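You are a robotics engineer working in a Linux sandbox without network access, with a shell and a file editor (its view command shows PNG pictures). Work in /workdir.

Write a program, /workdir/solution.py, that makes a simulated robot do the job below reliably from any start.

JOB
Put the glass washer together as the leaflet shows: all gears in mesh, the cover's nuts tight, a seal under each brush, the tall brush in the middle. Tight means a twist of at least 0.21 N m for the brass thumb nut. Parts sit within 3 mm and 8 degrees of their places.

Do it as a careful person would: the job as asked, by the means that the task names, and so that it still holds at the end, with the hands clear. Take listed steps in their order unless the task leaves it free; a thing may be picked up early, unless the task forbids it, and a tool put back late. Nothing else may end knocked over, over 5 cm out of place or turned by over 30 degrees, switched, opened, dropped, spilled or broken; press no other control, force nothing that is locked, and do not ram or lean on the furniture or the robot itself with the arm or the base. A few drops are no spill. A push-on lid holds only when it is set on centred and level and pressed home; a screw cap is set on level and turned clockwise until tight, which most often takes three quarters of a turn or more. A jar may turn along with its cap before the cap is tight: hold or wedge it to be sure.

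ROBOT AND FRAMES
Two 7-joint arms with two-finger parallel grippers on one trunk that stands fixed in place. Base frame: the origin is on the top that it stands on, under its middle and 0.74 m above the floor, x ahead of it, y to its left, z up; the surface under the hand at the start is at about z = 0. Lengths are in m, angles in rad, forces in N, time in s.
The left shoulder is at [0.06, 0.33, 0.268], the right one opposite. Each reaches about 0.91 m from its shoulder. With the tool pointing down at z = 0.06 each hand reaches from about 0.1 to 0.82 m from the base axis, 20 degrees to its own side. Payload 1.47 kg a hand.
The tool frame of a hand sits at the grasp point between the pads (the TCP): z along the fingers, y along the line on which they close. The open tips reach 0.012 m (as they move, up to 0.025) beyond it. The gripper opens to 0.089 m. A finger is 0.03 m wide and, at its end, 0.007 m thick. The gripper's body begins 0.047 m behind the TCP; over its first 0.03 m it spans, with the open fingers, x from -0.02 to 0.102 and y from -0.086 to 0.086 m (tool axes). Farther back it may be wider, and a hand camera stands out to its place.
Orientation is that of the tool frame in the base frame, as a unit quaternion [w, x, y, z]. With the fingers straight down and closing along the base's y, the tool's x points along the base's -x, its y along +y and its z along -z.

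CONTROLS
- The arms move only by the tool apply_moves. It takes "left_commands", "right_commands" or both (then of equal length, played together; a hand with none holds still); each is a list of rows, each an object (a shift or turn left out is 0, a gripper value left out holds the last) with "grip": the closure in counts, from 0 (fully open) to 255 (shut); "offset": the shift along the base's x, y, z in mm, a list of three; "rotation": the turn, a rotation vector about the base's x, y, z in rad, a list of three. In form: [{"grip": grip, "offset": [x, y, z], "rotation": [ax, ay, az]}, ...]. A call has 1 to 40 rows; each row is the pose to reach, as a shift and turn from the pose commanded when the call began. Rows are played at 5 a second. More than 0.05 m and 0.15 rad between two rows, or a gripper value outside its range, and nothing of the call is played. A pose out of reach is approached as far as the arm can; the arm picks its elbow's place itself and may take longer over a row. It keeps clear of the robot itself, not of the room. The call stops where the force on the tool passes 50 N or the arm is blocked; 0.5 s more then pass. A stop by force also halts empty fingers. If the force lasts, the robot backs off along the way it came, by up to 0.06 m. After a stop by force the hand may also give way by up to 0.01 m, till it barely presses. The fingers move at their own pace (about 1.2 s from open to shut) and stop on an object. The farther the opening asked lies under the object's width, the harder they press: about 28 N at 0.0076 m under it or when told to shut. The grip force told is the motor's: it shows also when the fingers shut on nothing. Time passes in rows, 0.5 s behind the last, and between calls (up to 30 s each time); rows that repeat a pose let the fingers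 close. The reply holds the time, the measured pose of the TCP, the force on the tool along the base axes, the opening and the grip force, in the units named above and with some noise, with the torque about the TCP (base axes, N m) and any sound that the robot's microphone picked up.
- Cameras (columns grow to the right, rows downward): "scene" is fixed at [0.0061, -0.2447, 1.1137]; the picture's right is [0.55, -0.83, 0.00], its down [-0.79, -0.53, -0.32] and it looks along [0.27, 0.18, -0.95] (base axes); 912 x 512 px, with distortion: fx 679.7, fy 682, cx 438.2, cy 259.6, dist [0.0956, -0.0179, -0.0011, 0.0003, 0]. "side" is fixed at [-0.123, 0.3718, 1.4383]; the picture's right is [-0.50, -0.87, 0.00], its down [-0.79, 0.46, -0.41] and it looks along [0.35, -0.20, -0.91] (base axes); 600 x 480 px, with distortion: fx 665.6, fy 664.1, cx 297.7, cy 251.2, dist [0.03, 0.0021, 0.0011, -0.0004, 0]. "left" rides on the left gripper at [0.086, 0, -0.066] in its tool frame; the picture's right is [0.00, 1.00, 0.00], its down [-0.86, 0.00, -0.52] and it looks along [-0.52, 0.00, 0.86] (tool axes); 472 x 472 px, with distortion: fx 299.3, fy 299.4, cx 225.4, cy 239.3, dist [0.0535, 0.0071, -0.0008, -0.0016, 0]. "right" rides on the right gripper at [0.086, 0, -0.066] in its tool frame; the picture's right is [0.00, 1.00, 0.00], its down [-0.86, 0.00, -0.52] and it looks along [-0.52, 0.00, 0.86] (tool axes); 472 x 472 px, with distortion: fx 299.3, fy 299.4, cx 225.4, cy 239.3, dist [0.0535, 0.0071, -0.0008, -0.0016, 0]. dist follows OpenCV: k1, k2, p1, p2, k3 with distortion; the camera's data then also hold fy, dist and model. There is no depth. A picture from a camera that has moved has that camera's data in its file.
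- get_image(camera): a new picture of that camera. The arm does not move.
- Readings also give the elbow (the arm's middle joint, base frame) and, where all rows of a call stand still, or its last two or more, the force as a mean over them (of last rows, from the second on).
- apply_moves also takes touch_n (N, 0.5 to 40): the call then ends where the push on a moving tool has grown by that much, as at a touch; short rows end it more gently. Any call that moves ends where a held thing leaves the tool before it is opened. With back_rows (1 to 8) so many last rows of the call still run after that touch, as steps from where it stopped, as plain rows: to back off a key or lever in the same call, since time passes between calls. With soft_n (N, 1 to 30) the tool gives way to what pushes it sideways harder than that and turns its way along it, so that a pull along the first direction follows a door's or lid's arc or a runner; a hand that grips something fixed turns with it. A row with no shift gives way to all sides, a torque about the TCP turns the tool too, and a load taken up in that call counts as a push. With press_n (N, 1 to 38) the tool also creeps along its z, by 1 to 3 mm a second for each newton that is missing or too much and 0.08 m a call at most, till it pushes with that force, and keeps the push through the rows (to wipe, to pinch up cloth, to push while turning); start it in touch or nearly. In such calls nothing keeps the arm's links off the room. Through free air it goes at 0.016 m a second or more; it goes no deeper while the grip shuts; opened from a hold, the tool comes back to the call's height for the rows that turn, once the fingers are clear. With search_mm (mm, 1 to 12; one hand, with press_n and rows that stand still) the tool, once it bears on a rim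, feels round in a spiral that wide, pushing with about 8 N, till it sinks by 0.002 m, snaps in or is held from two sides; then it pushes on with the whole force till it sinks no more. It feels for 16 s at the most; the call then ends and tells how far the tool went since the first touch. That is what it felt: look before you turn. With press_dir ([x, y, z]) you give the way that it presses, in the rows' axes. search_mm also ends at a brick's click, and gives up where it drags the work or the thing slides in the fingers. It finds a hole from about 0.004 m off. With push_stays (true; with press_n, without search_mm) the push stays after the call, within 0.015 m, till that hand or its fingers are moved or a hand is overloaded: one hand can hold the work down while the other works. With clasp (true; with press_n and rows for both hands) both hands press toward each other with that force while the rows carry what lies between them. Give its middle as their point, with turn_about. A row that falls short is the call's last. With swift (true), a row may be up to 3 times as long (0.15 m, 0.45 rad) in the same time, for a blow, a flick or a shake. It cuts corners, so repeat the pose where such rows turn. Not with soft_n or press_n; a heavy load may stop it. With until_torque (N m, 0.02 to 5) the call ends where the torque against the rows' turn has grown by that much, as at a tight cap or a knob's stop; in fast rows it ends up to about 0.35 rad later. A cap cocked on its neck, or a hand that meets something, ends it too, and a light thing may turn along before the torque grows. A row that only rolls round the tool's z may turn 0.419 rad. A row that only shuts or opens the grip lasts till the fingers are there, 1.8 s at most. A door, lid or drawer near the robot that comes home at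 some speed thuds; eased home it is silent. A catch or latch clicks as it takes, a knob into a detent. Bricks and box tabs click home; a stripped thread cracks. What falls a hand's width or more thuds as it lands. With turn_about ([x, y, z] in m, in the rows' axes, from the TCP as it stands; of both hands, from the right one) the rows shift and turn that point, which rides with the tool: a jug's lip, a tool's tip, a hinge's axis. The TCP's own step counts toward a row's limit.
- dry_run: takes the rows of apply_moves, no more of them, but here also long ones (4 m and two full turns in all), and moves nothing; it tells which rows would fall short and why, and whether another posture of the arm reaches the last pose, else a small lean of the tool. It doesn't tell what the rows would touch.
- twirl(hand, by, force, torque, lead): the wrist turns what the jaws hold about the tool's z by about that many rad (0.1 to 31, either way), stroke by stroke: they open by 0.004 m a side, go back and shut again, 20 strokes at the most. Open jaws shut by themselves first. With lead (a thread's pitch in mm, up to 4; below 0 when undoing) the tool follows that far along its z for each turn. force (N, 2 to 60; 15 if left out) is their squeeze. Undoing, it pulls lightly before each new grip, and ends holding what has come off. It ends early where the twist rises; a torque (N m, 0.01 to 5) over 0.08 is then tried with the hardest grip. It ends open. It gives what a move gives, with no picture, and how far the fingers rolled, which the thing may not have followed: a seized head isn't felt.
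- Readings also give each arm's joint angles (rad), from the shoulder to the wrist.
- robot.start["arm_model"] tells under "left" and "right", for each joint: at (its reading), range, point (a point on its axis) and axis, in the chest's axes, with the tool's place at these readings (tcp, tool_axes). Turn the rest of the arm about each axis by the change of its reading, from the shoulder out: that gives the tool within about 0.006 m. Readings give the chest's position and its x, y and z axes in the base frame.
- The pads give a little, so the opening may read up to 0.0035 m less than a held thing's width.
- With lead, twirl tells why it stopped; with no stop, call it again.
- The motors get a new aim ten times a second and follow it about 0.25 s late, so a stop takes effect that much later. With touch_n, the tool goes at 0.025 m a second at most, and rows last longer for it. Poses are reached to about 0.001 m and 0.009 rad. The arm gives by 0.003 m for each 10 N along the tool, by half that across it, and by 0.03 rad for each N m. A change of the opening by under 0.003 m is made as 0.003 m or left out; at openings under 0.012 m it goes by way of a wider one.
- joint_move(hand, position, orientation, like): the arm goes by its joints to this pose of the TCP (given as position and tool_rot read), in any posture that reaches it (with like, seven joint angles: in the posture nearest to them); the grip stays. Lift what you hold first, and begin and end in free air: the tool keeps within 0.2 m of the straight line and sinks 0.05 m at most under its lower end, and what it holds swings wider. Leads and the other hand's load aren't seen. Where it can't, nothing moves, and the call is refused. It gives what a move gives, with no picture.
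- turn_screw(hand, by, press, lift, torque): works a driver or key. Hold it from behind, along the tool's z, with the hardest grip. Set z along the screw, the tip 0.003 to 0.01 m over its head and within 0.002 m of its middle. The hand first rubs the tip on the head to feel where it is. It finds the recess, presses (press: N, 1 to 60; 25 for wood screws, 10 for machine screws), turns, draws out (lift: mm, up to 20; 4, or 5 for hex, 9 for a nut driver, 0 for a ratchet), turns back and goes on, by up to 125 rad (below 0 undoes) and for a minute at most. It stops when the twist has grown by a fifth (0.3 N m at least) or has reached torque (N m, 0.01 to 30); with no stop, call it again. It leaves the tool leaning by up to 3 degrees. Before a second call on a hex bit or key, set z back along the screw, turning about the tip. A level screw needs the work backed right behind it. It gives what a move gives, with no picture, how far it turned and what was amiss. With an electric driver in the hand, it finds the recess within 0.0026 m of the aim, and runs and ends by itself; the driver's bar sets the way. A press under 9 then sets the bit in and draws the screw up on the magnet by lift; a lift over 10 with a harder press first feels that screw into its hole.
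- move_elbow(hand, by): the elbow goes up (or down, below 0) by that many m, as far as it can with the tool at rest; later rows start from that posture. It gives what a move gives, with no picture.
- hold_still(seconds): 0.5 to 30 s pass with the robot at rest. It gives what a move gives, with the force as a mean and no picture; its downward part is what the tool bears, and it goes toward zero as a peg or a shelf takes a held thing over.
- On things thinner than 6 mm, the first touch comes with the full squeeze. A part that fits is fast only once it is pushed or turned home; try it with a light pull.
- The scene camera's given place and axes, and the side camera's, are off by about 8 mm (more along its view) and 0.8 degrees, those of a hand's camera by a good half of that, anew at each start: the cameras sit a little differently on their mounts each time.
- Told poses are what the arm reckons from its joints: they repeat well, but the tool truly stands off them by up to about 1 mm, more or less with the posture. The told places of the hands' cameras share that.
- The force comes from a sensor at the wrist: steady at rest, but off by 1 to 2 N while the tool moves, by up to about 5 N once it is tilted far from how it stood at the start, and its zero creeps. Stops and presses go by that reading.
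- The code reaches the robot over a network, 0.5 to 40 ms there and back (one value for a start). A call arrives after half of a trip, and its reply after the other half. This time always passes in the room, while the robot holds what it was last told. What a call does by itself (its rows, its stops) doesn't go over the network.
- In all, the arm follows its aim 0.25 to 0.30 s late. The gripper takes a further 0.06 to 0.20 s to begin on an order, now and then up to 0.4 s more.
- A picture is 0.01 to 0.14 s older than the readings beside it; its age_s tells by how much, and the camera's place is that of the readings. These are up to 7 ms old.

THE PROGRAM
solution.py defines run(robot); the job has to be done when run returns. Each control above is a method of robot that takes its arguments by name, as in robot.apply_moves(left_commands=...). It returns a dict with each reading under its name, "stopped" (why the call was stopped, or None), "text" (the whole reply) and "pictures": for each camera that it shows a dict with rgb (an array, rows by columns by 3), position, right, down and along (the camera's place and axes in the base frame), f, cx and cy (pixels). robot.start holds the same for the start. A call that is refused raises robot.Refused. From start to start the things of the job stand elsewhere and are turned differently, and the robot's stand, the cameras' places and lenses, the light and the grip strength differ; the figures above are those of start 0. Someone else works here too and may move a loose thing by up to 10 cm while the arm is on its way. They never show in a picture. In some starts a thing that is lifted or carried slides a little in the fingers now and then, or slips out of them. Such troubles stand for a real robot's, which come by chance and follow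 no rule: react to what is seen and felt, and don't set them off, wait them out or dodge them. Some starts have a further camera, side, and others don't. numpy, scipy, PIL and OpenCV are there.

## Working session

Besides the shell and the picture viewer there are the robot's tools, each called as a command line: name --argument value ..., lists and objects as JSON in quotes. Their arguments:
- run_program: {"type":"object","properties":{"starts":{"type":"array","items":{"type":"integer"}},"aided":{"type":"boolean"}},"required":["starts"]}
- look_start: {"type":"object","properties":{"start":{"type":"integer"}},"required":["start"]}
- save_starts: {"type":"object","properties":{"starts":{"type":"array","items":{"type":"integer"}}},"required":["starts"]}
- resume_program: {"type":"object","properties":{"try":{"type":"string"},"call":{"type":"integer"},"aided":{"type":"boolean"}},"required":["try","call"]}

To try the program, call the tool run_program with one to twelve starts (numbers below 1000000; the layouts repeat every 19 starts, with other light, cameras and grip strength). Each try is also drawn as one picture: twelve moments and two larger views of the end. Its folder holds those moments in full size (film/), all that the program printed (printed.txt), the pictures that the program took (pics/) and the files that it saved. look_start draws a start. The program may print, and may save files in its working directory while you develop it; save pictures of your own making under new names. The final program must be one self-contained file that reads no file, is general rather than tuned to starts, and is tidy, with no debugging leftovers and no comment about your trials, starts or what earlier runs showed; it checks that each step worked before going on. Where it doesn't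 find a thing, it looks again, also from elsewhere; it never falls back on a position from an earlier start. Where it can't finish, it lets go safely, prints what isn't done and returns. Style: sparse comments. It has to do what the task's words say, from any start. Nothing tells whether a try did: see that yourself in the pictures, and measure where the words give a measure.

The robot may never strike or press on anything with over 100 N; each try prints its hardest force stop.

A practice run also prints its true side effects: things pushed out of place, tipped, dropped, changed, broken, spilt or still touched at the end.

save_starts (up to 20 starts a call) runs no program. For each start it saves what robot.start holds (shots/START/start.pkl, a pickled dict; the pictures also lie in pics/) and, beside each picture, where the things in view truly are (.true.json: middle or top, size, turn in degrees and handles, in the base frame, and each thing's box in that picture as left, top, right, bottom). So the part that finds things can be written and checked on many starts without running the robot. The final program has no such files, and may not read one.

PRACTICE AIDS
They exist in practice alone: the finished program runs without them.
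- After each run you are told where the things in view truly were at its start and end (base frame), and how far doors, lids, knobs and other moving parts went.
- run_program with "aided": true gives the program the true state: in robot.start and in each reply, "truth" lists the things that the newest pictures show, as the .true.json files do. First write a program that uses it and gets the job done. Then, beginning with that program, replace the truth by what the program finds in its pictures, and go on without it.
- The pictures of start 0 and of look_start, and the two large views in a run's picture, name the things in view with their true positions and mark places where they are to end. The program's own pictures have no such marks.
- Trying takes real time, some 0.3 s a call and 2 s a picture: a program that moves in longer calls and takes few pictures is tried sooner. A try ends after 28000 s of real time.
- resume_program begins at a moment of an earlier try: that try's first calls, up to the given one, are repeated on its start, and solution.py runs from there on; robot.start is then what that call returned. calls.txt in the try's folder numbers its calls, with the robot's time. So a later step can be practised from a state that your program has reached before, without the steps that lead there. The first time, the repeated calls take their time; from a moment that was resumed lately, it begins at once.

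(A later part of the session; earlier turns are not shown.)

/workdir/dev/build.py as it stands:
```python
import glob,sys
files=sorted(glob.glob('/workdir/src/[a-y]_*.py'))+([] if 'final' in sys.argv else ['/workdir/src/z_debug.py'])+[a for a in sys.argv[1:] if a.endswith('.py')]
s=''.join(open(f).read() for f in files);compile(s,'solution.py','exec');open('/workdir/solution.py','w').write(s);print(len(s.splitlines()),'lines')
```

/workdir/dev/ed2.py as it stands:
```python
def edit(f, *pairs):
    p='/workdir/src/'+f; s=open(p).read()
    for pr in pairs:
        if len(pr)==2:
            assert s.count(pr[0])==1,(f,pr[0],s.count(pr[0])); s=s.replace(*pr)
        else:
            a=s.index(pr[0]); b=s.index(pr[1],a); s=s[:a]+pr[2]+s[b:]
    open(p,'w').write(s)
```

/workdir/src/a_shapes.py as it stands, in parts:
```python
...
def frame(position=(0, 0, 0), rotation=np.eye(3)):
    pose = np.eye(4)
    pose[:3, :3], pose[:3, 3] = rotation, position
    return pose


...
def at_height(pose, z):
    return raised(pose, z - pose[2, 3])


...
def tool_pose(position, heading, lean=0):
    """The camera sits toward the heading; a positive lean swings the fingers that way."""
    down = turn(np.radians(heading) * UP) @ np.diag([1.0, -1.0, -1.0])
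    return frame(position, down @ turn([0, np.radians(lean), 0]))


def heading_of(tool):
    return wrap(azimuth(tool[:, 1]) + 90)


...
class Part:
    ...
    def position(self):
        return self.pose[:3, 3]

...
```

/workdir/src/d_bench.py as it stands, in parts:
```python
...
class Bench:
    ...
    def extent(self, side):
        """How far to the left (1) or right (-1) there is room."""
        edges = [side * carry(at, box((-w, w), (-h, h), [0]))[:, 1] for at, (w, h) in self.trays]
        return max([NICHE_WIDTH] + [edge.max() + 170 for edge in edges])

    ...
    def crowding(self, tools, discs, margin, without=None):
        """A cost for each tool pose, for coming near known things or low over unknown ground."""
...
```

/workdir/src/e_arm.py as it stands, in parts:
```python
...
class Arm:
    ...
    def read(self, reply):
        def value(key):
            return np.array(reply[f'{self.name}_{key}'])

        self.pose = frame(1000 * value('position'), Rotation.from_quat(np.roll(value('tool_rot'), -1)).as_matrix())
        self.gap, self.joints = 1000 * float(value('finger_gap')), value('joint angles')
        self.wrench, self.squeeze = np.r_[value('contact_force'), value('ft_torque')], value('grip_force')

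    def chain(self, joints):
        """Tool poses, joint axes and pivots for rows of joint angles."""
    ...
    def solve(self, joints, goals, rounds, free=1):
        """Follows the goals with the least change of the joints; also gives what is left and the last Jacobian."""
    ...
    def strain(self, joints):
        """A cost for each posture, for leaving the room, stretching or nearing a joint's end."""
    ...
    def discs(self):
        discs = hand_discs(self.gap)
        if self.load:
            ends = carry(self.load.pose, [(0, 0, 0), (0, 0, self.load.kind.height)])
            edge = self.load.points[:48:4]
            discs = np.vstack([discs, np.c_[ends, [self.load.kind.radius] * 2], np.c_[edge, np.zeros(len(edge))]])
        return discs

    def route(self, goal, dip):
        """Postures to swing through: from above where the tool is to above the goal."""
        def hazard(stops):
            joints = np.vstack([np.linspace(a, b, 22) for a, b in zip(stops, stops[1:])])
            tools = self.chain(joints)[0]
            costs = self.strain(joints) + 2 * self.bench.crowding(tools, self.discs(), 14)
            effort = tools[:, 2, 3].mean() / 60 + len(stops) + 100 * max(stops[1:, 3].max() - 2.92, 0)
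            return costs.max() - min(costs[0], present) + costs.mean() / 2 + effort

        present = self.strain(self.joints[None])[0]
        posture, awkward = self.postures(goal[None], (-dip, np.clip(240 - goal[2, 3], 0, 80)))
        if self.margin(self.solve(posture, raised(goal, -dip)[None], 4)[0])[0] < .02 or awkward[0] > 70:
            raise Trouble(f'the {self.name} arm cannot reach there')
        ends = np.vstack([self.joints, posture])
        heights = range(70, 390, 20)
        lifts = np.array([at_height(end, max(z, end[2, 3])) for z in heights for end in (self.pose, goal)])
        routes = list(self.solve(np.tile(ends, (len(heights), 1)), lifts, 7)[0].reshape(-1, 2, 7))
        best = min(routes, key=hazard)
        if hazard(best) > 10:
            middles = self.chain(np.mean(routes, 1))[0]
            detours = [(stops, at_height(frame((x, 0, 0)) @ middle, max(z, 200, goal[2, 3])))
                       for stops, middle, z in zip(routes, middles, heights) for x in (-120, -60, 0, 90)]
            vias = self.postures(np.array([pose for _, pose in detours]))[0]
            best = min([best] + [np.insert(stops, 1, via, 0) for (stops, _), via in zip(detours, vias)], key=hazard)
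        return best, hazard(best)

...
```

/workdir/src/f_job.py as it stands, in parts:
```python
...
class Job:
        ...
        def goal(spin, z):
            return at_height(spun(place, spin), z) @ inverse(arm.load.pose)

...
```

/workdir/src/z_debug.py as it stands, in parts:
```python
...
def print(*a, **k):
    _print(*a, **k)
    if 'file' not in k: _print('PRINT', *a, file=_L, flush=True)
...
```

```bash
cd /workdir; cat src/b_vision.py src/c_find.py
```

```text
# ---------------------------------------------------------------- measuring in pictures

MOUNT = frame((86.4, 0, -66), turn([0, -0.5436, 0]) @ turn(np.pi / 2 * UP))


@dataclass
class Trace:
    """Points along an outline, with their pixels and outward normals."""
    contrast: str
    points: np.ndarray
    pixels: np.ndarray
    normals: np.ndarray


class View:
    """A picture of a hand camera."""

    def __init__(self, picture, position, gap, mount):
        axes = np.stack([picture['right'], picture['down'], picture['along']], 1)
        self.tool = frame(position, Rotation.from_matrix(axes).as_matrix() @ MOUNT[:3, :3].T)
        self.gap, self.mount = gap, mount
        self.focal = np.array([picture['f'], picture.get('fy', picture['f'])])
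        self.centre = np.array([picture['cx'], picture['cy']])
        self.distortion = np.array(picture.get('dist', [0] * 5), float)
        self.rgb = picture['rgb'].astype(np.float32)
        grey = self.rgb.mean(2)
        self.channels = {'any': self.rgb, 'dark': -grey, 'glint': 80 * np.log(grey + 10),
                         'fuzzy': cv2.GaussianBlur(-160 * np.log(grey + 20), (0, 0), 2)}

    @property
    def camera(self):
        return self.tool @ self.mount

    def pixels(self, points):
        """Projects points that are given in the camera's frame."""
        x, y = np.clip(points[:, :2] / np.maximum(points[:, 2:], 1), -4, 4).T
        k1, k2, p1, p2, k3 = self.distortion
        r = np.minimum(x * x + y * y, 2)
        gain = 1 + r * (k1 + r * (k2 + r * k3)) + 2 * (p1 * y + p2 * x)
        return np.c_[x * gain + p2 * r, y * gain + p1 * r] * self.focal + self.centre

    def project(self, points):
        return self.pixels(carry(inverse(self.camera), points))

    def layers(self, parts, hand=True):
        """For each pixel, the level of the highest known piece that covers it."""
        image = np.full(self.rgb.shape[:2], -100, np.float32)
        for pieces, pose in [(p.kind.pieces, p.pose) for p in parts] + hand * [(finger_pieces(self.gap), self.tool)]:
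            self.outlines(pieces, inverse(self.camera) @ pose, pose[2, 3], image)
        return image

    def outlines(self, pieces, relative, z, layers, step=1.5):
        """Paints pieces into the layers; gives points along their outlines, as pixels too, and their normals."""
        found = []
        for piece in pieces:
            points = piece.points
            seen = carry(relative, points)
            if seen[:, 2].max() < 30:
                continue
            if seen[:, 2].min() < 20:
                points = clipped(points, seen[:, 2] - 20)
                seen = carry(relative, points)
            flat = seen[:, :2] / seen[:, 2:] * self.focal
            hull = cv2.convexHull(flat.astype(np.float32), returnPoints=False)[:, 0]
            hull = np.r_[hull, hull[0]]
            way = np.r_[0, np.cumsum(length(np.diff(flat[hull], axis=0)))]
            stops = np.linspace(0, way[-1], int(np.clip(way[-1] / step, 6, 1500)), endpoint=False)
            weighted = np.c_[points[hull], np.ones(len(hull))] / seen[hull, 2:]
            weighted = np.stack([np.interp(stops, way, column) for column in weighted.T], 1)
            points = weighted[:, :3] / weighted[:, 3:]
            pixels = self.pixels(carry(relative, points))
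            along = np.roll(pixels, -1, 0) - np.roll(pixels, 1, 0)
            paint(layers, pixels, z + piece.level)
            found.append((piece, points, pixels, along[:, ::-1] * (1, -1) / (length(along)[:, None] + 1e-9)))
        return found

    def traces(self, pieces, relative, z, layers):
        """The outlines that nothing hides, one trace for each sort of contrast."""
        layers, rows = layers.copy(), {}
        for piece, points, pixels, normals in self.outlines(pieces, relative, z, layers):
            level = z + piece.level
            free = ((points[:, 2] > piece.foot) & (sample(layers, pixels + 2 * normals, np.inf) < level - .05)
                    & (sample(layers, pixels - 1.5 * normals, np.inf) < level + .05))
            if piece.contrast and free.any():
                rows.setdefault(piece.contrast, []).append(np.c_[points, pixels, normals][free])
        return [Trace(contrast, *np.hsplit(np.vstack(group), [3, 5])) for contrast, group in rows.items()]

    def steps(self, trace, shifts, width):
        """The step in the picture across each point of a trace, for rows of shifts."""
        inner, outer = (cv2.remap(self.channels[trace.contrast],
                                  (trace.pixels + side * width * trace.normals + shifts).astype(np.float32), None,
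                                  cv2.INTER_LINEAR if width > 1 else cv2.INTER_CUBIC, borderMode=cv2.BORDER_REPLICATE)
                        for side in (-1, 1))
        return length(inner - outer) / 1.7 if trace.contrast == 'any' else inner - outer

    def edges(self, trace, reach):
        """Offsets along the normals to the best edges nearby, and their weights."""
        weight = .2 if trace.contrast == 'fuzzy' else 1
        reach += 5 * (1 - weight)
        offsets = np.arange(-reach, reach + .01, .25)
        steps = self.steps(trace, offsets[:, None, None] * trace.normals, .75)
        peaks = (steps[1:-1] >= steps[:-2]) & (steps[1:-1] >= steps[2:])
        best = np.argmax(peaks * steps[1:-1] * np.exp(-.35 * (offsets[1:-1, None] / reach) ** 2), 0)
        columns = np.arange(len(best))
        before, top, after = (steps[best + k, columns] for k in range(3))
        fine = np.clip(.5 * (before - after) / np.minimum(before - 2 * top + after, -1e-6), -1, 1)
        return offsets[best + 1] + .25 * fine, weight * (peaks[best, columns] & (top > 4))

    def share(self, traces):
        """How much of the sharp outlines lies on edges."""
        edges = [self.edges(trace, 3) for trace in traces if trace.contrast != 'fuzzy']
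        return np.concatenate([np.zeros(8)] + [weights * (abs(offsets) < 1.2) for offsets, weights in edges]).mean()


def clipped(points, depth):
    """What remains of a convex set of points where depth is positive."""
    front, back = depth > 0, depth <= 0
    share = depth[front, None] / (depth[front, None] - depth[back])
    cuts = points[front, None] + share[..., None] * (points[back] - points[front, None])
    return np.vstack([points[front], cuts.reshape(-1, 3)])


def sample(image, pixels, outside=0):
    column, row = np.round(pixels).astype(int).T
    inside = (column > 1) & (row > 1) & (column < image.shape[1] - 2) & (row < image.shape[0] - 2)
    return np.where(inside, image[row * inside, column * inside], outside)


def paint(layers, outline, level):
    low = np.clip(outline.min(0), 0, layers.shape[::-1]).astype(int)
    high = np.clip(outline.max(0) + 2, 0, layers.shape[::-1]).astype(int)
    window = layers[low[1]:high[1], low[0]:high[0]]
    if window.size:
        mask = cv2.fillPoly(np.zeros(window.shape, np.uint8), [np.round(outline - low).astype(np.int32)], 1)
        window[(mask > 0) & (window < level)] = level


class Fit:
    """Finds the parameters that lay outlines on edges.

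    A sight is (view, pieces, z, layers); relatives(parameters) gives each one's pose in its camera's frame.
    """

    def __init__(self, sights, relatives, count):
        self.sights, self.relatives, self.x = sights, relatives, np.zeros(count)

    def traces(self):
        return [view.traces(pieces, relative, z, layers)
                for (view, pieces, z, layers), relative in zip(self.sights, self.relatives(self.x))]

    def flows(self):
        """Each trace with its view, and how its pixels move with each parameter."""
        nearby = [self.relatives(self.x + change / 100) for change in np.eye(len(self.x))]
        return [(view, trace, 100 * np.stack([view.pixels(carry(p, trace.points)) - trace.pixels for p in poses]))
                for (view, *_), traces, poses in zip(self.sights, self.traces(), zip(*nearby)) for trace in traces]

    def search(self, ranges, blur=1.7):
        """Tries many values within the ranges, ever closer round the best ones."""
        flows = [(view, Trace(t.contrast, t.points[::k], t.pixels[::k], t.normals[::k]), flow[:, ::k], k ** .5)
                 for view, t, flow in self.flows() for k in [len(t.points) // 150 + 1]]
        dice, best = np.random.default_rng(0), np.zeros((30, len(self.x)))
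        for size, width, count in ((1, blur, 80), (.15, blur ** .5, 25), (.05, 1.1, 15)):
            trials = np.vstack([best, *(best + size * np.multiply(ranges, dice.uniform(-1, 1, (count, *best.shape))))])
            scores = sum(weight * np.tanh(view.steps(trace, np.tensordot(trials, flow, 1), width) / 15).sum(1)
                         for view, trace, flow, weight in flows)
            best = trials[np.argsort(-scores * np.ones(len(trials)), kind='stable')[:30]]
        self.x = self.x + best[0]
        return self

    def refine(self, spread, reaches=(4, 3, 2, 1.5)):
        """Robust least squares; the last unknown is how far blur swells all outlines."""
        prior = np.diag(np.r_[spread, .1] ** -2.0)
        for reach in reaches:
            rows = [np.zeros((0, len(prior) + 1))]
            for view, trace, flow in self.flows():
                offsets, weights = view.edges(trace, reach)
                rows.append(np.c_[(flow * trace.normals).sum(2).T, np.ones(len(offsets)), offsets] * weights[:, None])
            slopes, offsets = np.vstack(rows)[:, :-1], np.vstack(rows)[:, -1]
            step = np.zeros(len(prior))
            for _ in range(8):
                weighted = slopes.T / (1 + ((slopes @ step - offsets) * 3 / reach) ** 2)
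                step = np.linalg.solve(weighted @ slopes + prior, weighted @ offsets - prior @ np.r_[self.x, 0])
            self.x = self.x + step[:-1]
        return self

    def shares(self):
        return [view.share(traces) for (view, *_), traces in zip(self.sights, self.traces())]


def slid(pose, change):
    """Moved about on its support."""
    return nudged(pose, np.r_[change[:2], 0, 0, 0, change[2]])


def measure(view, part, others, slack):
    """Refines where a part stands; gives its pose and how well it matches."""
    kind = part.kind
    reach = apart(part.pose, view.camera) + kind.radius
    before = [other for other in others if other is not part and apart(other.pose, view.camera) - other.kind.radius < reach]
    sight = view, kind.pieces, part.position[2], view.layers(before)
    ranges = slack, slack, 1000 * min(slack / kind.radius, np.radians(kind.period / 2)) + .01
    fit = Fit([sight], lambda x: [inverse(view.camera) @ slid(part.pose, x)], 3).search(ranges).refine(ranges)
    return slid(part.pose, fit.x), fit.shares()[0]


def measure_held(view, load, slide, spin, ranges, spread):
    """Refines how a part lies between the pads: shifted across, slid down, tipped and spun."""
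    pads, down = frame((0, 0, fingertip(view.gap) - 8)), -load.pose[:3, 2]

    def shifted(x):
        shift = x[0] * np.cross((0, 1, 0), down) + (slide + x[1]) * down + (0, x[4], 0)
        return pads @ nudge([*shift, 0, x[2], 0]) @ inverse(pads) @ load.pose @ upright(0, 0, 0, spin + x[3])

    camera = inverse(view.mount) @ np.diag([1, view.gap / SEAL.width if load.kind is SEAL else 1, 1, 1])
    fit = Fit([(view, load.kind.pieces, 0, view.layers([]))], lambda x: [camera @ shifted(x)], 5)
    twist = 90 / load.kind.radius if load.kind.period else .001
    fit.search((*ranges, twist, 0)).refine((*spread, twist, .1))
    return shifted(fit.x), fit.shares()[0]


def calibrate(views, base=None, others=()):
    """Finds how the camera sits on the hand: from the fingers, and from the base seen from several sides."""
    mount = views[0].mount
    sights = [(view, finger_pieces(view.gap), 0, view.layers([], hand=False)) for view in views]
    if base is None:
        fit = Fit(sights, lambda x: [inverse(mount @ nudge(x))] * len(views), 6)
        fit.search((12, 12, 24, 0, 0, 0), 4).search((2, 2, 4, 0, 0, 25)).refine([10] * 3 + [3] * 3)
        return mount @ nudge(fit.x), None

    def relatives(x):
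        camera, place = inverse(mount @ nudge(x)), slid(base.pose, x[6:9])
        return [camera] * len(views) + [camera @ inverse(view.tool @ nudge(error)) @ place
                                        for view, error in zip(views, x[9:].reshape(-1, 6))]

    sights += [(view, BASE.pieces, 0, view.layers(others)) for view in views]
    spread = [10] * 8 + [50] + ([.2] * 3 + [.7] * 3) * len(views)
    x = Fit(sights, relatives, len(spread)).refine(spread, (6, 5, 4, 3, 2, 1.5, 1.5)).x
    return mount @ nudge(x), slid(base.pose, x[6:9])


# ---------------------------------------------------------------- finding parts

CELL = 2
GRID = np.stack(np.meshgrid(np.arange(-100, 700, CELL), np.arange(-800, 800, CELL), [0.0]), -1)[:, :, 0]
HUES = {SEAL: (-20, 10), PINION: (10, 29), NUT: (29, 62), TALL_BRUSH: (-155, -115), 'tray': (125, 175)}


def colour_mask(view, kind):
    rgb = cv2.GaussianBlur(view.rgb, (0, 0), .8)
    grey = rgb.mean(2)
    plain = (grey > 70) & (grey < 235) & (np.ptp(rgb, axis=2) < .35 * grey) & (rgb[..., 1] < 1.07 * grey)
    white = np.median(np.vstack([rgb[plain], (150, 140, 130)]), 0)
    hue, saturation, value = cv2.split(cv2.cvtColor((rgb / white).astype(np.float32), cv2.COLOR_RGB2HSV))
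    if kind is SHORT_BRUSH:
        return value < .42
    low, high = HUES[kind]
    vivid = {TALL_BRUSH: .6, 'tray': .22}.get(kind, .36)
    return (wrap(hue) > low) & (wrap(hue) < high) & (saturation > vivid) & (value > .2)


def top_view(views, images, layers, z, step=1):
    """The images blended on a level plane, leaving out what known things hide; NaN where unseen."""
    points = (GRID[::step, ::step] + z * UP).reshape(-1, 3)
    total = weights = 0
    for view, image, levels in zip(views, images, layers):
        pixels = view.project(points).astype(np.float32).reshape(len(GRID) // step, -1, 2)
        distance = length(points - view.camera[:3, 3]).reshape(pixels.shape[:2])
        free = (cv2.dilate(levels, np.ones((5, 5))) < z).astype(np.uint8)
        weight = cv2.remap(free, pixels, None, cv2.INTER_NEAREST) * (distance < 620) / distance ** 3
        total = total + weight * cv2.remap(image.astype(np.float32), pixels, None, cv2.INTER_LINEAR)
        weights = weights + weight
    return total / np.where(weights > 0, weights, np.nan)


def ring_mean(image, inner, outer, waves=0):
    """For each cell, the mean over a ring round it, or the strength and phase of a wave along that ring."""
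    side = np.arange(-(outer // CELL), outer // CELL + 1) * CELL
    offsets = side + 1j * side[:, None]
    ring = (abs(offsets) >= inner) & (abs(offsets) <= outer)
    kernel = ring * np.exp(1j * waves * np.angle(offsets)) / ring.sum()
    image = np.nan_to_num(image)
    return cv2.filter2D(image, -1, kernel.real) + (1j * cv2.filter2D(image, -1, kernel.imag) if waves else 0)


def grain(image):
    """The edges in an image, as complex numbers up to 1 at twice the angle of their normals."""
    down, across = np.gradient(cv2.GaussianBlur(image, (5, 5), 1))
    slope = np.nan_to_num(across + 1j * down)
    return slope ** 2 / (abs(slope) ** 2 + .03)


def peaks(score, least, spacing, most=10):
    score = np.nan_to_num(score)
    for _ in range(most):
        cell = np.unravel_index(score.argmax(), score.shape)
        if score[cell] < least:
            return
        yield cell
        cv2.circle(score, (int(cell[1]), int(cell[0])), spacing // CELL, 0, -1)


def spot_coloured(kind, views, layers, z):
    seen = top_view(views, [colour_mask(view, kind) for view in views], layers, z + 8)
    radius = int(kind.radius) + 2
    score = ring_mean(seen, 0, radius) - 2 * ring_mean(seen, radius + 5, radius + 10)
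    return [upright(*GRID[cell]) for cell in peaks(score, .27, 24)]


def spot_gears(kind, views, layers, z):
    grey = top_view(views, [view.channels['glint'] for view in views], layers, z + 9)
    seen = np.isfinite(grey) * 1.0
    detail = np.tanh((grey - ring_mean(grey, 0, 8) / (ring_mean(seen, 0, 8) + 1e-6)) / 5)
    wave = ring_mean(detail, 24, 31, 12)
    return [upright(*GRID[cell], np.angle(wave[cell], deg=True) / 12 + flip)
            for cell in peaks(abs(wave), .17, 50) for flip in (0, 15)]


def spot_brushes(kind, views, layers, z):
    masks = [colour_mask(view, kind) for view in views]
    slices = [top_view(views, masks, layers, z + h) for h in np.linspace(15, kind.height - 30, 4)]
    cap = top_view(views, [view.channels['glint'] for view in views], layers, z + kind.height)
    body = np.mean([ring_mean(cut, 13, 21) - .5 * ring_mean(cut, 32, 42) for cut in slices], 0)
    score = body + np.clip(ring_mean(cap, 0, 8) - ring_mean(cap, 13, 19), -50, 50) / 250
    return [upright(*GRID[cell]) for cell in peaks(score * (body > .35), .55, 44)]


def spot_plates(kind, views, layers, z):
    """Looks for the rectangle that base and cover share."""
    corners = kind.pieces[0].points
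    grey = top_view(views, [view.rgb[..., 0] ** .5 for view in views], layers, z + corners[:, 2].max(), 2)
    spectrum = np.fft.fft2(grain(grey))
    (w, h, _), run = corners.max(0), np.linspace(-1, 1, 50)
    outline = np.r_[w + 1j * h * run, -w + 1j * h * run, w * run + 1j * h, w * run - 1j * h] / (2 * CELL)
    found = []
    for yaw in np.arange(0, 180, 2.5):
        spin, template = np.exp(1j * np.radians(yaw)), np.zeros(grey.shape, complex)
        cells = np.round(outline * spin)
        np.add.at(template, (cells.imag.astype(int), cells.real.astype(int)), np.repeat([1, -1], 100) * spin ** 2 / 200)
        score = np.fft.ifft2(spectrum * np.fft.fft2(template).conj()).real
        found += [(score[cell], upright(*GRID[::2, ::2][cell], yaw)) for cell in peaks(score, .3, 10, 4)]
    poses = []
    for _, pose in sorted(found, key=lambda item: -item[0]):
        if all(apart(pose, other) > 12 for other in poses):
            poses.append(pose)
    return poses[:8]


SPOTTERS = {BASE: spot_plates, COVER: spot_plates, GEAR: spot_gears, TALL_BRUSH: spot_brushes, SHORT_BRUSH: spot_brushes}


def find_trays(views):
    green = top_view(views, [colour_mask(view, 'tray') for view in views], [view.layers([]) for view in views], 10)
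    mask = cv2.morphologyEx((green > .4).astype(np.uint8), cv2.MORPH_CLOSE, np.ones((25, 25)))
    outlines = cv2.findContours(mask, cv2.RETR_EXTERNAL, cv2.CHAIN_APPROX_SIMPLE)[0]
    return [(upright(*GRID[0, 0, :2] + CELL * np.array(centre), 0, yaw), np.array(size) * CELL / 2)
            for centre, size, yaw in map(cv2.minAreaRect, outlines) if min(size) * CELL > 150]


def best_match(matches):
    return max(matches, key=lambda match: match[1], default=(None, 0))


def sighting(part, views, layers, others, slack):
    """Measures a part in the views that show it best; gives its pose, how well it matches and how much shows."""
    points = carry(part.pose, np.vstack([piece.points for piece in part.kind.pieces[:2]]))
    shown = [(sample(levels, view.project(points), np.inf) < points[:, 2]).mean() for view, levels in zip(views, layers)]
    worth = [seen ** 3 / length(view.camera[:3, 3] - part.position) for view, seen in zip(views, shown)]
    pose, share = best_match(measure(views[k], part, others, slack)
                             for k in np.argsort(worth)[-2:] if worth[k] >= .6 * max(worth))
    return pose, share, max(shown)


def find(kind, views, others, z, support=None, least=.52):
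    """The parts of a kind that stand at about a height, best first; support gives the height under a place."""
    layers = [view.layers(others) for view in views]
    scored = []
    for pose in SPOTTERS.get(kind, spot_coloured)(kind, views, layers, z):
        part = Part(kind, at_height(pose, support(pose) if support else z))
        if abs(part.position[2] - z) < 6:
            part.pose, share, _ = sighting(part, views, layers, others, 10)
            scored.append((share, part))
    found = []
    for share, part in sorted(scored, key=lambda item: -item[0]):
        alone = all(apart(part.pose, other.pose) > .8 * (min(kind.radius, 30) + min(other.kind.radius, 25))
                    for other in found + others if abs(other.position[2] - z) < 15)
        if alone and share > max(least, {BASE: .72, COVER: .75, GEAR: .55, SEAL: .6, NUT: .6}.get(kind, 0)):
            found.append(part)
    return found


def clues(kind, view, others):
    """Where a picture shows a part's colour, or the fine detail of gear teeth, off the known things."""
    known = view.layers([part for part in others if part.kind not in (BASE, COVER)]) > -50
    if kind is GEAR:
        known |= cv2.morphologyEx(view.layers(others), cv2.MORPH_GRADIENT, np.ones((3, 3))) > 0
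        grey, edges = (15 * view.rgb[..., 0] ** .5).astype(np.uint8), grain(view.rgb[..., 0] ** .5)
        means = cv2.blur(np.dstack([edges.real, edges.imag, abs(edges) + 1e-3]), (15, 15))
        mask = (cv2.absdiff(grey, cv2.medianBlur(grey, 11)) > 7) * (1 - length(means[..., :2]) / means[..., 2])
    else:
        mask = colour_mask(view, kind)
    return mask * (cv2.blur(known * 1.0, (9, 9)) < .01)


def hub(kind):
    """The point of a part that gives it away."""
    return BOSS * UP if kind is COVER else kind.flank[0].points.mean(0)


def spot_fallen(kind, views, others, area):
    """Points over an area where the hub of a part may be, however it lies."""
    layers = [view.layers([part for part in others if part.kind.height > 100]) for view in views]
    images = [view.rgb[..., 0] ** .5 if kind is COVER else clues(kind, view, others) for view in views]
    heights, scores = np.arange(10, 161, 6), []
    for z in heights:
        seen = top_view(views, images, layers, z)
        if kind is COVER:
            edges = grain(seen)
            scores.append(sum(ring_mean(edges.real, *radii, 2).real + ring_mean(edges.imag, *radii, 2).imag
                              for radii in ((6, 9), (17, 20))))
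        else:
            scores.append(ring_mean(seen ** 2, 0, max(kind.radius, kind.height / 3)))
    best, score = heights[np.argmax(scores, 0)], np.max(scores, 0) * area
    return [GRID[cell] + best[cell] * UP for cell in peaks(score, .01 + score.max() / 4, 60, 8)]


def fit_fallen(kind, point, views, layers):
    """Fits a part with its hub near a point to several views, from all attitudes; gives its pose and match."""
    around, size = point + rings((kind.radius + kind.height / 2, 0)), 10 + kind.height / 6
    worth = [(sample(levels, view.project(around), np.inf) < point[2] + 40).mean() ** 3
             / length(view.camera[:3, 3] - point) for view, levels in zip(views, layers)]
    sights = [(views[k], kind.flank, point[2] + kind.radius, layers[k])
              for k in np.argsort(worth)[-4:] if worth[k] >= .4 * sorted(worth)[-2]]

    def fitted(start):
        def pose(x):
            return nudged(start @ frame(hub(kind)), x) @ frame(-hub(kind))

        fit = Fit(sights, lambda x: [inverse(view.camera) @ pose(x) for view, *_ in sights], 6)
        fit.search((.7 * size, .7 * size, 1.4 * size, 280, 280, 280), 5).search((3, 3, 6, 120, 120, 120), 2)
        part = Part(kind, pose(fit.refine([30] * 3 + [500] * 3).x))
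        return part.pose, np.mean(fit.shares()) * (part.points[:, 2].min() > -8)

    rough = [fitted(frame(point, turn(np.radians(tilt) * toward(heading))) @ upright(*-hub(kind), spin))
             for tilt in range(0, {COVER: 31, SEAL: 91}.get(kind, 181), 30)
             for heading in np.arange(0, 360, 360 / int(11.9 * np.sin(np.radians(tilt)) + 1))
             for spin in range(0, 180 if kind is COVER else 1, 20)]
    rough = sorted(rough, key=lambda match: match[1])[-5:]
    return best_match(rough + [fitted(pose) for pose, _ in rough])


def find_fallen(kind, views, others, area):
    layers = [view.layers(others) for view in views]
    pose, share = best_match(fit_fallen(kind, point, views, layers) for point in spot_fallen(kind, views, others, area))
    return Part(kind, pose) if share > .6 else None


def seal_shows(view, pose):
    return sample(colour_mask(view, SEAL), view.project(carry(pose, rings((10, 9))))).mean() > .4


def find_held(view, load):
    """The pose of a part in the hand, where it may have slid or spun, and how well it matches."""
    kind = load.kind
    lever = max(length(load.position) - 15, kind.radius)
    pose, share = measure_held(view, load, 3, 0, (0, 6, 3000 / lever), (.05, 9, 3))
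    spins = np.arange(0, min(kind.period / 2, 20) + 1, 200 / kind.radius)
    for slide, spin in sorted(product(np.arange(-11, kind.height - kind.hold, 7), {*spins, *-spins}), key=length):
        if share < (.8 if slide > 0 and not spin else .66):
            other = measure_held(view, load, slide, spin, (5, 6, 8000 / lever), (3, 15, 200))
            pose, share = other if other[1] > max(share + .12, .68) else (pose, share)
    return pose, share
```

```bash
cd /workdir/dev; export OMP_NUM_THREADS=1 OPENBLAS_NUM_THREADS=1; python build.py; timeout 500 python mock.py 7 4 14 6; cat py; cat k.sh; cat off.py | head -60
```

```text
1716 lines
Setback: the right arm has no clear way
#!/bin/bash
# py < script : runs a script with off.py loaded
cd /workdir/dev; export OMP_NUM_THREADS=1 OPENBLAS_NUM_THREADS=1
f=/workdir/dev/_t$$.py; (echo "from off import *; import off"; cat) > $f; python $f "$@"; rm $f
#!/bin/bash
d=$(ls -d /workdir/runs/*_start$1 | tail -1)
awk '/^[0-9]/{n=$1} /^(PRINT|DROP|COCK)|HINTS|FALLEN|RESCUE/{print n, $0}' $d/log.txt | sed -E 's/ +/ /g; s/\[ /[/g; s/([0-9])\.[0-9]+/\1/g; s/\. / /g; s/array//; s/\[[0-9]+(, [0-9]+){3,}\]/V/' | cut -c1-${W:-130}
# offline helpers: loads src into this namespace
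import glob,json,pickle,sys,time
for f in sorted(glob.glob('/workdir/src/[a-y]_*.py')): exec(compile(open(f).read(),f,'exec'))
np.set_printoptions(precision=2,suppress=True,linewidth=190)
LOGS={int(f.split('start')[1].split('/')[0]):f for f in sorted(glob.glob('/workdir/runs/00[89]_start*/log.pkl'))}
def load(f,tag=None,h=None,mount=MOUNT):
    out=[]
    for t,hh,p,r in pickle.load(open(f,'rb')):
        if (tag is None or t in tag.split()) and h in(None,hh):
            v=View(p,1000*np.array(r[hh+'_position']),1000*r[hh+'_finger_gap'],mount);v.tag=t;v.hand=hh;out.append(v)
    return out
NAMES={'glass washer base':BASE,'gear cover':COVER,'orange drive pinion':PINION,'white brush gear':GEAR,'shaft seal':SEAL,'short brush':SHORT_BRUSH}
def truth(s):
    D={}
    for f in glob.glob(f'/workdir/shots/{s%19}/pics/*.true.json'):
        j=json.load(open(f)); j=j['things'] if isinstance(j,dict) else j
        for t in j:
            c=np.array(t['centre'])*1000;k=NAMES[t['name']]
            D[tuple(c.round())]=Part(k,upright(c[0],c[1],0 if k is BASE else 5*(c[2]-k.height/2>2.5),t['yaw']))
    return list(D.values())
def tw(M):
    D=inverse(MOUNT)@M;return np.r_[D[:3,3],1000*turn_between(np.eye(4),D)]
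def overlay(v,parts,S=2,crop=None,hand=True,text=''):
    im=cv2.resize(np.clip(v.rgb[:,:,::-1],0,255).astype(np.uint8),None,fx=S,fy=S,interpolation=cv2.INTER_CUBIC)
    L=v.layers(parts)
    for pcs,pose in [(p.kind.pieces,p.pose) for p in parts]+hand*[(finger_pieces(v.gap),v.tool)]:
        z=pose[2,3]
        for pc,X,p,n in v.outlines(pcs,inverse(v.camera)@pose,z,L):
            l=z+pc.level;free=(sample(L,p+2*n,np.inf)<l-.05)&(sample(L,p-1.5*n,np.inf)<l+.05)
            for q in p[free]: cv2.circle(im,tuple(int(a) for a in (q+.5)*S),int(S>3),(255,0,255) if pc.contrast else (255,255,0),-1)
    if crop is not None:
        c=v.project(np.array([crop[0]],float))[0]*S;im=cv2.getRectSubPix(im,(crop[1],)*2,tuple(float(a) for a in np.clip(c,0,472*S-1)))
    im=im[::-1,::-1].copy();cv2.putText(im,text,(4,16),0,.55,(0,255,255),2);return im
def mont(ims,cols,out='/tmp/a.png'):
    ims=list(ims)
    while len(ims)%cols: ims.append(ims[0]*0)
    cv2.imwrite(out,np.vstack([np.hstack(ims[i:i+cols]) for i in range(0,len(ims),cols)]))
def fulltruth(s):
    T=truth(s);P=[p for p in T if p.kind is PINION][0];b=[p for p in T if p.kind is SHORT_BRUSH and p.position[0]>380][0]
    a=azimuth(b.position-P.position)-azimuth([140,194.5]);u=toward(a-90)
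    return T+[Part(NUT,frame(b.position+u*d)) for d in(72,128)]+[Part(TALL_BRUSH,frame(b.position+u*200))]
try: MOUNTS=pickle.load(open('/workdir/dev/mounts.pkl','rb'))
except Exception: pass
KINDS={k.name:k for k in (BASE,PINION,GEAR,COVER,NUT,SEAL,SHORT_BRUSH,TALL_BRUSH)}
def _part(p): return p and Part(KINDS[p[0]],p[1])
def rundir(s): return s if isinstance(s,str) else sorted(glob.glob(f'/workdir/runs/*_start{s}'))[-1]
def views(s,ns=None,tag=None):
    d=rundir(s);out={}
    fs=sorted((f[:-4] for f in glob.glob(d+'/pics/*.png') if '/000_' not in f and f.endswith(('left.png','right.png'))),key=lambda f:int(f.split('/')[-1].split('_')[0]))
    R=pickle.load(open(d+'/views.pkl','rb'))
    for f,r in zip(fs[-len(R):],R):
        if (ns is not None and r['n'] not in ns) or (tag and tag not in r['tag']): continue
        try: p=json.load(open(f+'.json'))
        except FileNotFoundError: print('no',f);continue
        p['rgb']=cv2.imread(f+'.png')[:,:,::-1]
        v=View(p,r['position'],r['gap'],r['mount']);v.n=r['n'];v.tag=r['tag'];v.hand=r['hand'];v.r=r
        v.parts=[_part(q) for q in r['parts']];v.load=_part(r['load']);v.fitted=[_part(q) for q in r['fitted']];v.trays=r['trays'];out[v.n]=v
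    return outTraceback (most recent call last):
  File "/workdir/dev/mock.py", line 58, in <module>
    try: job.run();job.stand_clear()
         ~~~~~~~^^
  File "/workdir/src/f_job.py", line 64, in run
    self.persist(self.fit, self.to_do[0])
    ~~~~~~~~~~~~^^^^^^^^^^^^^^^^^^^^^^^^^
  File "/workdir/src/f_job.py", line 71, in persist
    self.recover()
    ~~~~~~~~~~~~^^
  File "/workdir/src/f_job.py", line 549, in recover
    views = self.survey(near=near)
  File "/workdir/src/f_job.py", line 197, in survey
    self.take_stock(views[-3:])
    ~~~~~~~~~~~~~~~^^^^^^^^^^^^
  File "/workdir/src/f_job.py", line 174, in take_stock
    _, share, shown = sighting(part, views[-1:], [views[-1].layers(others)], others, 4)
                                                  ^^^^^^^^^^^^^^^^
AttributeError: 'V' object has no attribute 'layers'
```

```bash
cd /workdir/dev; export OMP_NUM_THREADS=1 OPENBLAS_NUM_THREADS=1
sed -e "s/    try: job.run();job.stand_clear()/    def _rt(a):\n        g=a.route\n        def w(goal,dip):\n            st,h=g(goal,dip)\n            if h>25:\n                J=np.vstack([np.linspace(p,q,8) for p,q in zip(st,st[1:])]);T=a.chain(J)[0]\n                print(a.name,job.to_do[0].kind.name if job.to_do else '-',round(h),a.pose[:3,3].round(),goal[:3,3].round(),round(heading_of(goal)),round(lean_of(goal)),'now',a.strain(a.joints[None]),'\\\\n',st,'\\\\n strain',a.strain(J).round(),'crowd',a.bench.crowding(T,a.discs(),14).round(),'z',T[:,2,3].round())\n            return st,h\n        a.route=w\n    for a in job.arms:_rt(a)\n    try: job.run();job.stand_clear()/" mock.py > mock2.py; timeout 500 python mock2.py 7 2>&1 | grep -v '^  File\|^    '
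```

```text
right gear 61 [ 171. -398.  149.] [429.  92. 189.] -10 -30 now [0.] 
 [[-0.28 -0.8   0.01  2.62 -0.14  1.82 -0.28]
 [-0.91  0.74  1.49  1.66 -0.44  1.78  0.76]
 [ 0.67  0.61  0.    1.15  0.39  1.73  0.85]] 
 strain [ 0.  0.  0.  5. 23. 48. 15.  0.  0.  0.  0.  0.  0.  0.  0.  0.] crowd [0. 0. 0. 0. 0. 0. 0. 0. 0. 0. 5. 0. 2. 0. 0. 0.] z [250. 263. 260. 242. 221. 207. 215. 250. 250. 227. 210. 199. 197. 204. 221. 250.]
Setback: the right arm has no clear way
Traceback (most recent call last):
AttributeError: 'V' object has no attribute 'layers'
```

```bash
cd /workdir/dev; export OMP_NUM_THREADS=1 OPENBLAS_NUM_THREADS=1
python - <<'E'
s=open('mock2.py').read()
s=s.replace("            return st,h\n","""                ends=np.vstack([a.joints,st[-1]])
                for z in range(190,390,20):
                    q=a.solve(ends,np.array([at_height(a.pose,z),at_height(goal,z)]),7)[0];J=np.linspace(q[0],q[1],12);T=a.chain(J)[0]
                    print(z,a.strain(J).round(),a.bench.crowding(T,a.discs(),14).round())
                print(T[:,:3,3].round().T, a.bench.extent(-1), [(p.kind.name[:2],p.position.round()) for p in a.bench.loose if p.kind.tall]); sys.exit()
            return st,h
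""")
open('mock3.py','w').write(s)
E
timeout 500 python mock3.py 7 2>&1 | tail -18
```

```text
right gear 61 [ 171. -398.  149.] [429.  92. 189.] -10 -30 now [0.] 
 [[-0.28 -0.8   0.01  2.62 -0.14  1.82 -0.28]
 [-0.91  0.74  1.49  1.66 -0.44  1.78  0.76]
 [ 0.67  0.61  0.    1.15  0.39  1.73  0.85]] 
 strain [ 0.  0.  0.  5. 23. 48. 15.  0.  0.  0.  0.  0.  0.  0.  0.  0.] crowd [0. 0. 0. 0. 0. 0. 0. 0. 0. 0. 5. 0. 2. 0. 0. 0.] z [250. 263. 260. 242. 221. 207. 215. 250. 250. 227. 210. 199. 197. 204. 221. 250.]
190 [ 0.  0.  0.  0. 15. 44. 88. 83. 80. 52.  0.  0.] [4. 0. 0. 0. 0. 0. 0. 0. 0. 0. 0. 0.]
210 [  0.   0.   0.   0.  39.  79. 103. 110.  90.  72.  20.   0.] [2. 0. 0. 0. 0. 0. 0. 0. 0. 0. 0. 0.]
230 [  0.   0.   0.  10.  58. 112. 111. 137. 108.  89.  39.   0.] [0. 0. 0. 0. 0. 0. 0. 0. 0. 0. 0. 0.]
250 [  0.   0.   0.  48.  80. 144. 142. 162. 133. 103.  56.   0.] [0. 0. 0. 0. 0. 0. 0. 0. 0. 0. 0. 0.]
270 [  0.   0.  20.  82. 123. 165. 176. 182. 157. 116.  70.   8.] [0. 0. 0. 0. 0. 0. 0. 0. 0. 0. 0. 0.]
290 [  0.   0.  71. 105. 165. 173. 209. 191. 180. 138.  85.  23.] [0. 0. 0. 0. 0. 0. 0. 0. 0. 0. 0. 0.]
310 [  0.  29. 122. 156. 201. 216. 242. 223. 201. 158. 104.  41.] [0. 0. 0. 0. 0. 0. 0. 0. 0. 0. 0. 0.]
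330 [  0.  49. 144. 211. 232. 261. 255. 256. 223. 179. 124.  62.] [0. 0. 0. 0. 0. 0. 0. 0. 0. 0. 0. 0.]
350 [  0.  52. 149. 248. 294. 307. 304. 289. 252. 204. 151.  88.] [0. 0. 0. 0. 0. 0. 0. 0. 0. 0. 0. 0.]
370 [ 21. 102. 161. 261. 358. 372. 365. 342. 307. 260. 200. 130.] [0. 0. 0. 0. 0. 0. 0. 0. 0. 0. 0. 0.]
[[ 171.  219.  267.  314.  356.  393.  422.  443.  454.  455.  446.  427.]
 [-398. -382. -359. -327. -288. -242. -190. -135.  -77.  -20.   36.   88.]
 [ 370.  396.  417.  432.  442.  446.  444.  437.  426.  410.  390.  367.]] 557.2088172894992 [('ta', array([ 517., -330.,    5.])), ('sh', array([156., 380.,   0.])), ('sh', array([239., 362.,   5.])), ('sh', array([244., 270.,   5.])), ('sh', array([ 509., -130.,    5.])), ('ge', array([ 279., -148.,    5.])), ('ge', array([ 284., -241.,    5.])), ('ge', array([ 369., -143.,    5.])), ('ge', array([ 374., -236.,    5.]))]
```

```bash
cd /workdir/dev; export OMP_NUM_THREADS=1 OPENBLAS_NUM_THREADS=1
python - <<'E'
from ed2 import *
edit('e_arm.py',("""            middles = self.chain(np.mean(routes, 1))[0]
            detours = [(stops, at_height(frame((x, 0, 0)) @ middle, max(z, 200, goal[2, 3])))
                       for stops, middle, z in zip(routes, middles, heights) for x in (-120, -60, 0, 90)]
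""","""            detours = [(stops, at_height(frame((x, 0, 0)) @ pose, max(z, 200, goal[2, 3])))
                       for stops, middle, z in zip(routes, self.chain(np.mean(routes, 1))[0], heights)
                       for pose in (middle, tool_pose(middle[:3, 3], heading_of(middle))) for x in (-120, -60, 0, 90)]
"""))
E
(timeout 560 python mock.py 0 1 2 3 4 5 6 7 8 9 > /tmp/m1.txt 2>&1 &  timeout 560 python mock.py 10 11 12 13 14 15 16 17 18 > /tmp/m2.txt 2>&1; wait); cat /tmp/m1.txt /tmp/m2.txt | sed 's/array//g; s/ \+/ /g' | cut -c1-260
```

```text
0 23s [501. 525.] 663 610 (19, 'r', '-', ([ 430., -305., 215.]), ([ 0.6, -0.4, -0.5, 2.4, -0.2, 1.1, -2.4])) st130..-130 st130..-130 rSE(388,-402)h53/15:19 !21v
1 26s [629. 561.] 649 603 (63, 'r', '-', ([ 376., -269., 215.]), ([ 0.6, -0.5, -0.4, 2.5, -0.2, 1.1, -2.3])) st130..-130 rNU(469,-288)h-120/0:10 st130..-130 rSE(387,-158)h-179/0:15 rSE(408,-377)h60/15:18 !17v
2 25s [482. 567.] 622 603 (47, 'r', '-', ([ 394., -243., 215.]), ([ 0.7, -0.4, -0.4, 2.5, -0.2, 1.1, -2.3])) st80..-130 rNU(477,-300)h-50/0:9 st130..-130 rSE(412,-387)h58/15:18 !16v
3 31s [512. 494.] 746 503 (1, 'r', 'tall brush', ([ 416., -108., 373.]), ([ 0.3, -0.7, 0.2, 2.5, 0.4, 0.8, -0.4])) st130..-130 rNU(522,-194)h-50/0:9 st130..-130 rSE(460,-281)h59/15:18 rTA(528,-266)h30/40:18 !15v
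4 23s [486. 557.] 593 663 (1, 'r', 'cover', ([ 379., -108., 212.]), ([ 0.6, -0. , -0. , 2.1, -0. , 1.4, -0. ])) st130..-130 st130..-130 rSE(336,-456)h54/15:19 !16v
5 23s [501. 602.] 530 702 (4, 'r', 'tall brush', ([ 418., -101., 380.]), ([ 0.5, -0.7, 0. , 2.5, 0.2, 0.7, -0.2])) st130..-130 rNU(501,-381)h-120/0:10 st130..-130 rSE(416,-253)h-173/0:18 rSE(442,-471)h61/15:19 rTA(510,-452)h0/40:11
6 27s [545. 490.] 783 490 (27, 'l', '-', ([330., 245., 215.]), ([ 0.6, -0.7, -0.3, 2.6, -0.2, 1.2, -2.3])) st130..-130 rNU(466,-169)h-125/0:13 st130..-130 rSE(397,-252)h55/15:22
Setback: the right arm has no clear way
Traceback (most recent call last):
 File "/workdir/dev/mock.py", line 58, in <module>
 try: job.run();job.stand_clear()
 ~~~~~~~^^
 File "/workdir/src/f_job.py", line 64, in run
 self.persist(self.fit, self.to_do[0])
 ~~~~~~~~~~~~^^^^^^^^^^^^^^^^^^^^^^^^^
 File "/workdir/src/f_job.py", line 71, in persist
 self.recover()
 ~~~~~~~~~~~~^^
 File "/workdir/src/f_job.py", line 549, in recover
 views = self.survey(near=near)
 File "/workdir/src/f_job.py", line 197, in survey
 self.take_stock(views[-3:])
 ~~~~~~~~~~~~~~~^^^^^^^^^^^^
 File "/workdir/src/f_job.py", line 174, in take_stock
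 _, share, shown = sighting(part, views[-1:], [views[-1].layers(others)], others, 4)
 ^^^^^^^^^^^^^^^^
AttributeError: 'V' object has no attribute 'layers'
10 26s [538. 548.] 686 551 (5, 'r', 'nut', ([147., 30., 189.]), ([ 1.3, -0.3, 0. , 2.5, 0. , 1. , 0.2])) rPI(279,-326)h-23/0:18 st90..-130 st130..-130 rSE(348,-344)h58/15:25 !18v
11 26s [483. 558.] 690 599 (19, 'r', '-', ([ 430., -365., 215.]), ([ 0.5, -0.4, -0.5, 2.4, -0.2, 1.1, -2.6])) st130..-130 rNU(464,-305)h-125/0:9 st130..-130 rSE(392,-169)h-178/0:11 rSE(397,-389)h56/15:19 !20v
12 25s [512. 504.] 731 505 (9, 'r', 'tall brush', ([ 339., -124., 355.]), ([ 0.3, -0.8, 0.2, 2.4, 0.4, 1.1, -0.7])) st130..-130 st130..-130 rSE(382,-298)h59/15:23 !19v
13 26s [576. 509.] 751 507 (12, 'l', 'short brush', ([237., 464., 313.]), ([-1.2, -1. , 0.3, 2.5, 0.3, 1.6, 0.1])) rPI(272,-279)h-20/0:16 st130..-130 rNU(408,-207)h-50/0:10 st130..-130 rSE(342,-293)h57/15:28 !21v !17v !21v
14 22s [542. 482.] 793 490 (0, '') st130..-130 rNU(419,-168)h-55/0:11 st130..-130 rSE(350,-31)h-60/15:19 rSE(349,-251)h54/15:29 !25
15 27s [528. 592.] 640 601 (50, 'r', '-', ([ 386., -254., 215.]), ([ 0.6, -0.5, -0.4, 2.5, -0.2, 1.1, -2.3])) rPI(290,-371)h71/0:17 st130..-130 rNU(425,-296)h65/-15:23 !23v st70..-130 rSE(360,-383)h63/15:20 !21v
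16 23s [497. 548.] 534 706 (62, 'r', '-', ([ 330., -266., 215.]), ([ 0.5, -0.7, -0.2, 2.7, -0.1, 1.2, -2.4])) st130..-130 rNU(469,-418)h-55/0:10 st130..-130 rSE(399,-501)h54/15:18 !18v
17 22s [482. 562.] 638 606 (71, 'r', '-', ([ 370., -278., 215.]), ([ 0.6, -0.6, -0.4, 2.6, -0.2, 1.1, -2.4])) st130..-130 rNU(469,-318)h-55/0:10 st130..-130 rSE(399,-401)h54/15:19 !15v
18 25s [482. 497.] 790 503 (3, 'r', 'cover', ([441., -51., 221.]), ([ 0.6, 0. , -0. , 2. , -0. , 1.1, 0.1])) st130..-130 rNU(492,-205)h-125/0:10 st130..-130 rSE(426,-290)h57/15:19 !14v
```

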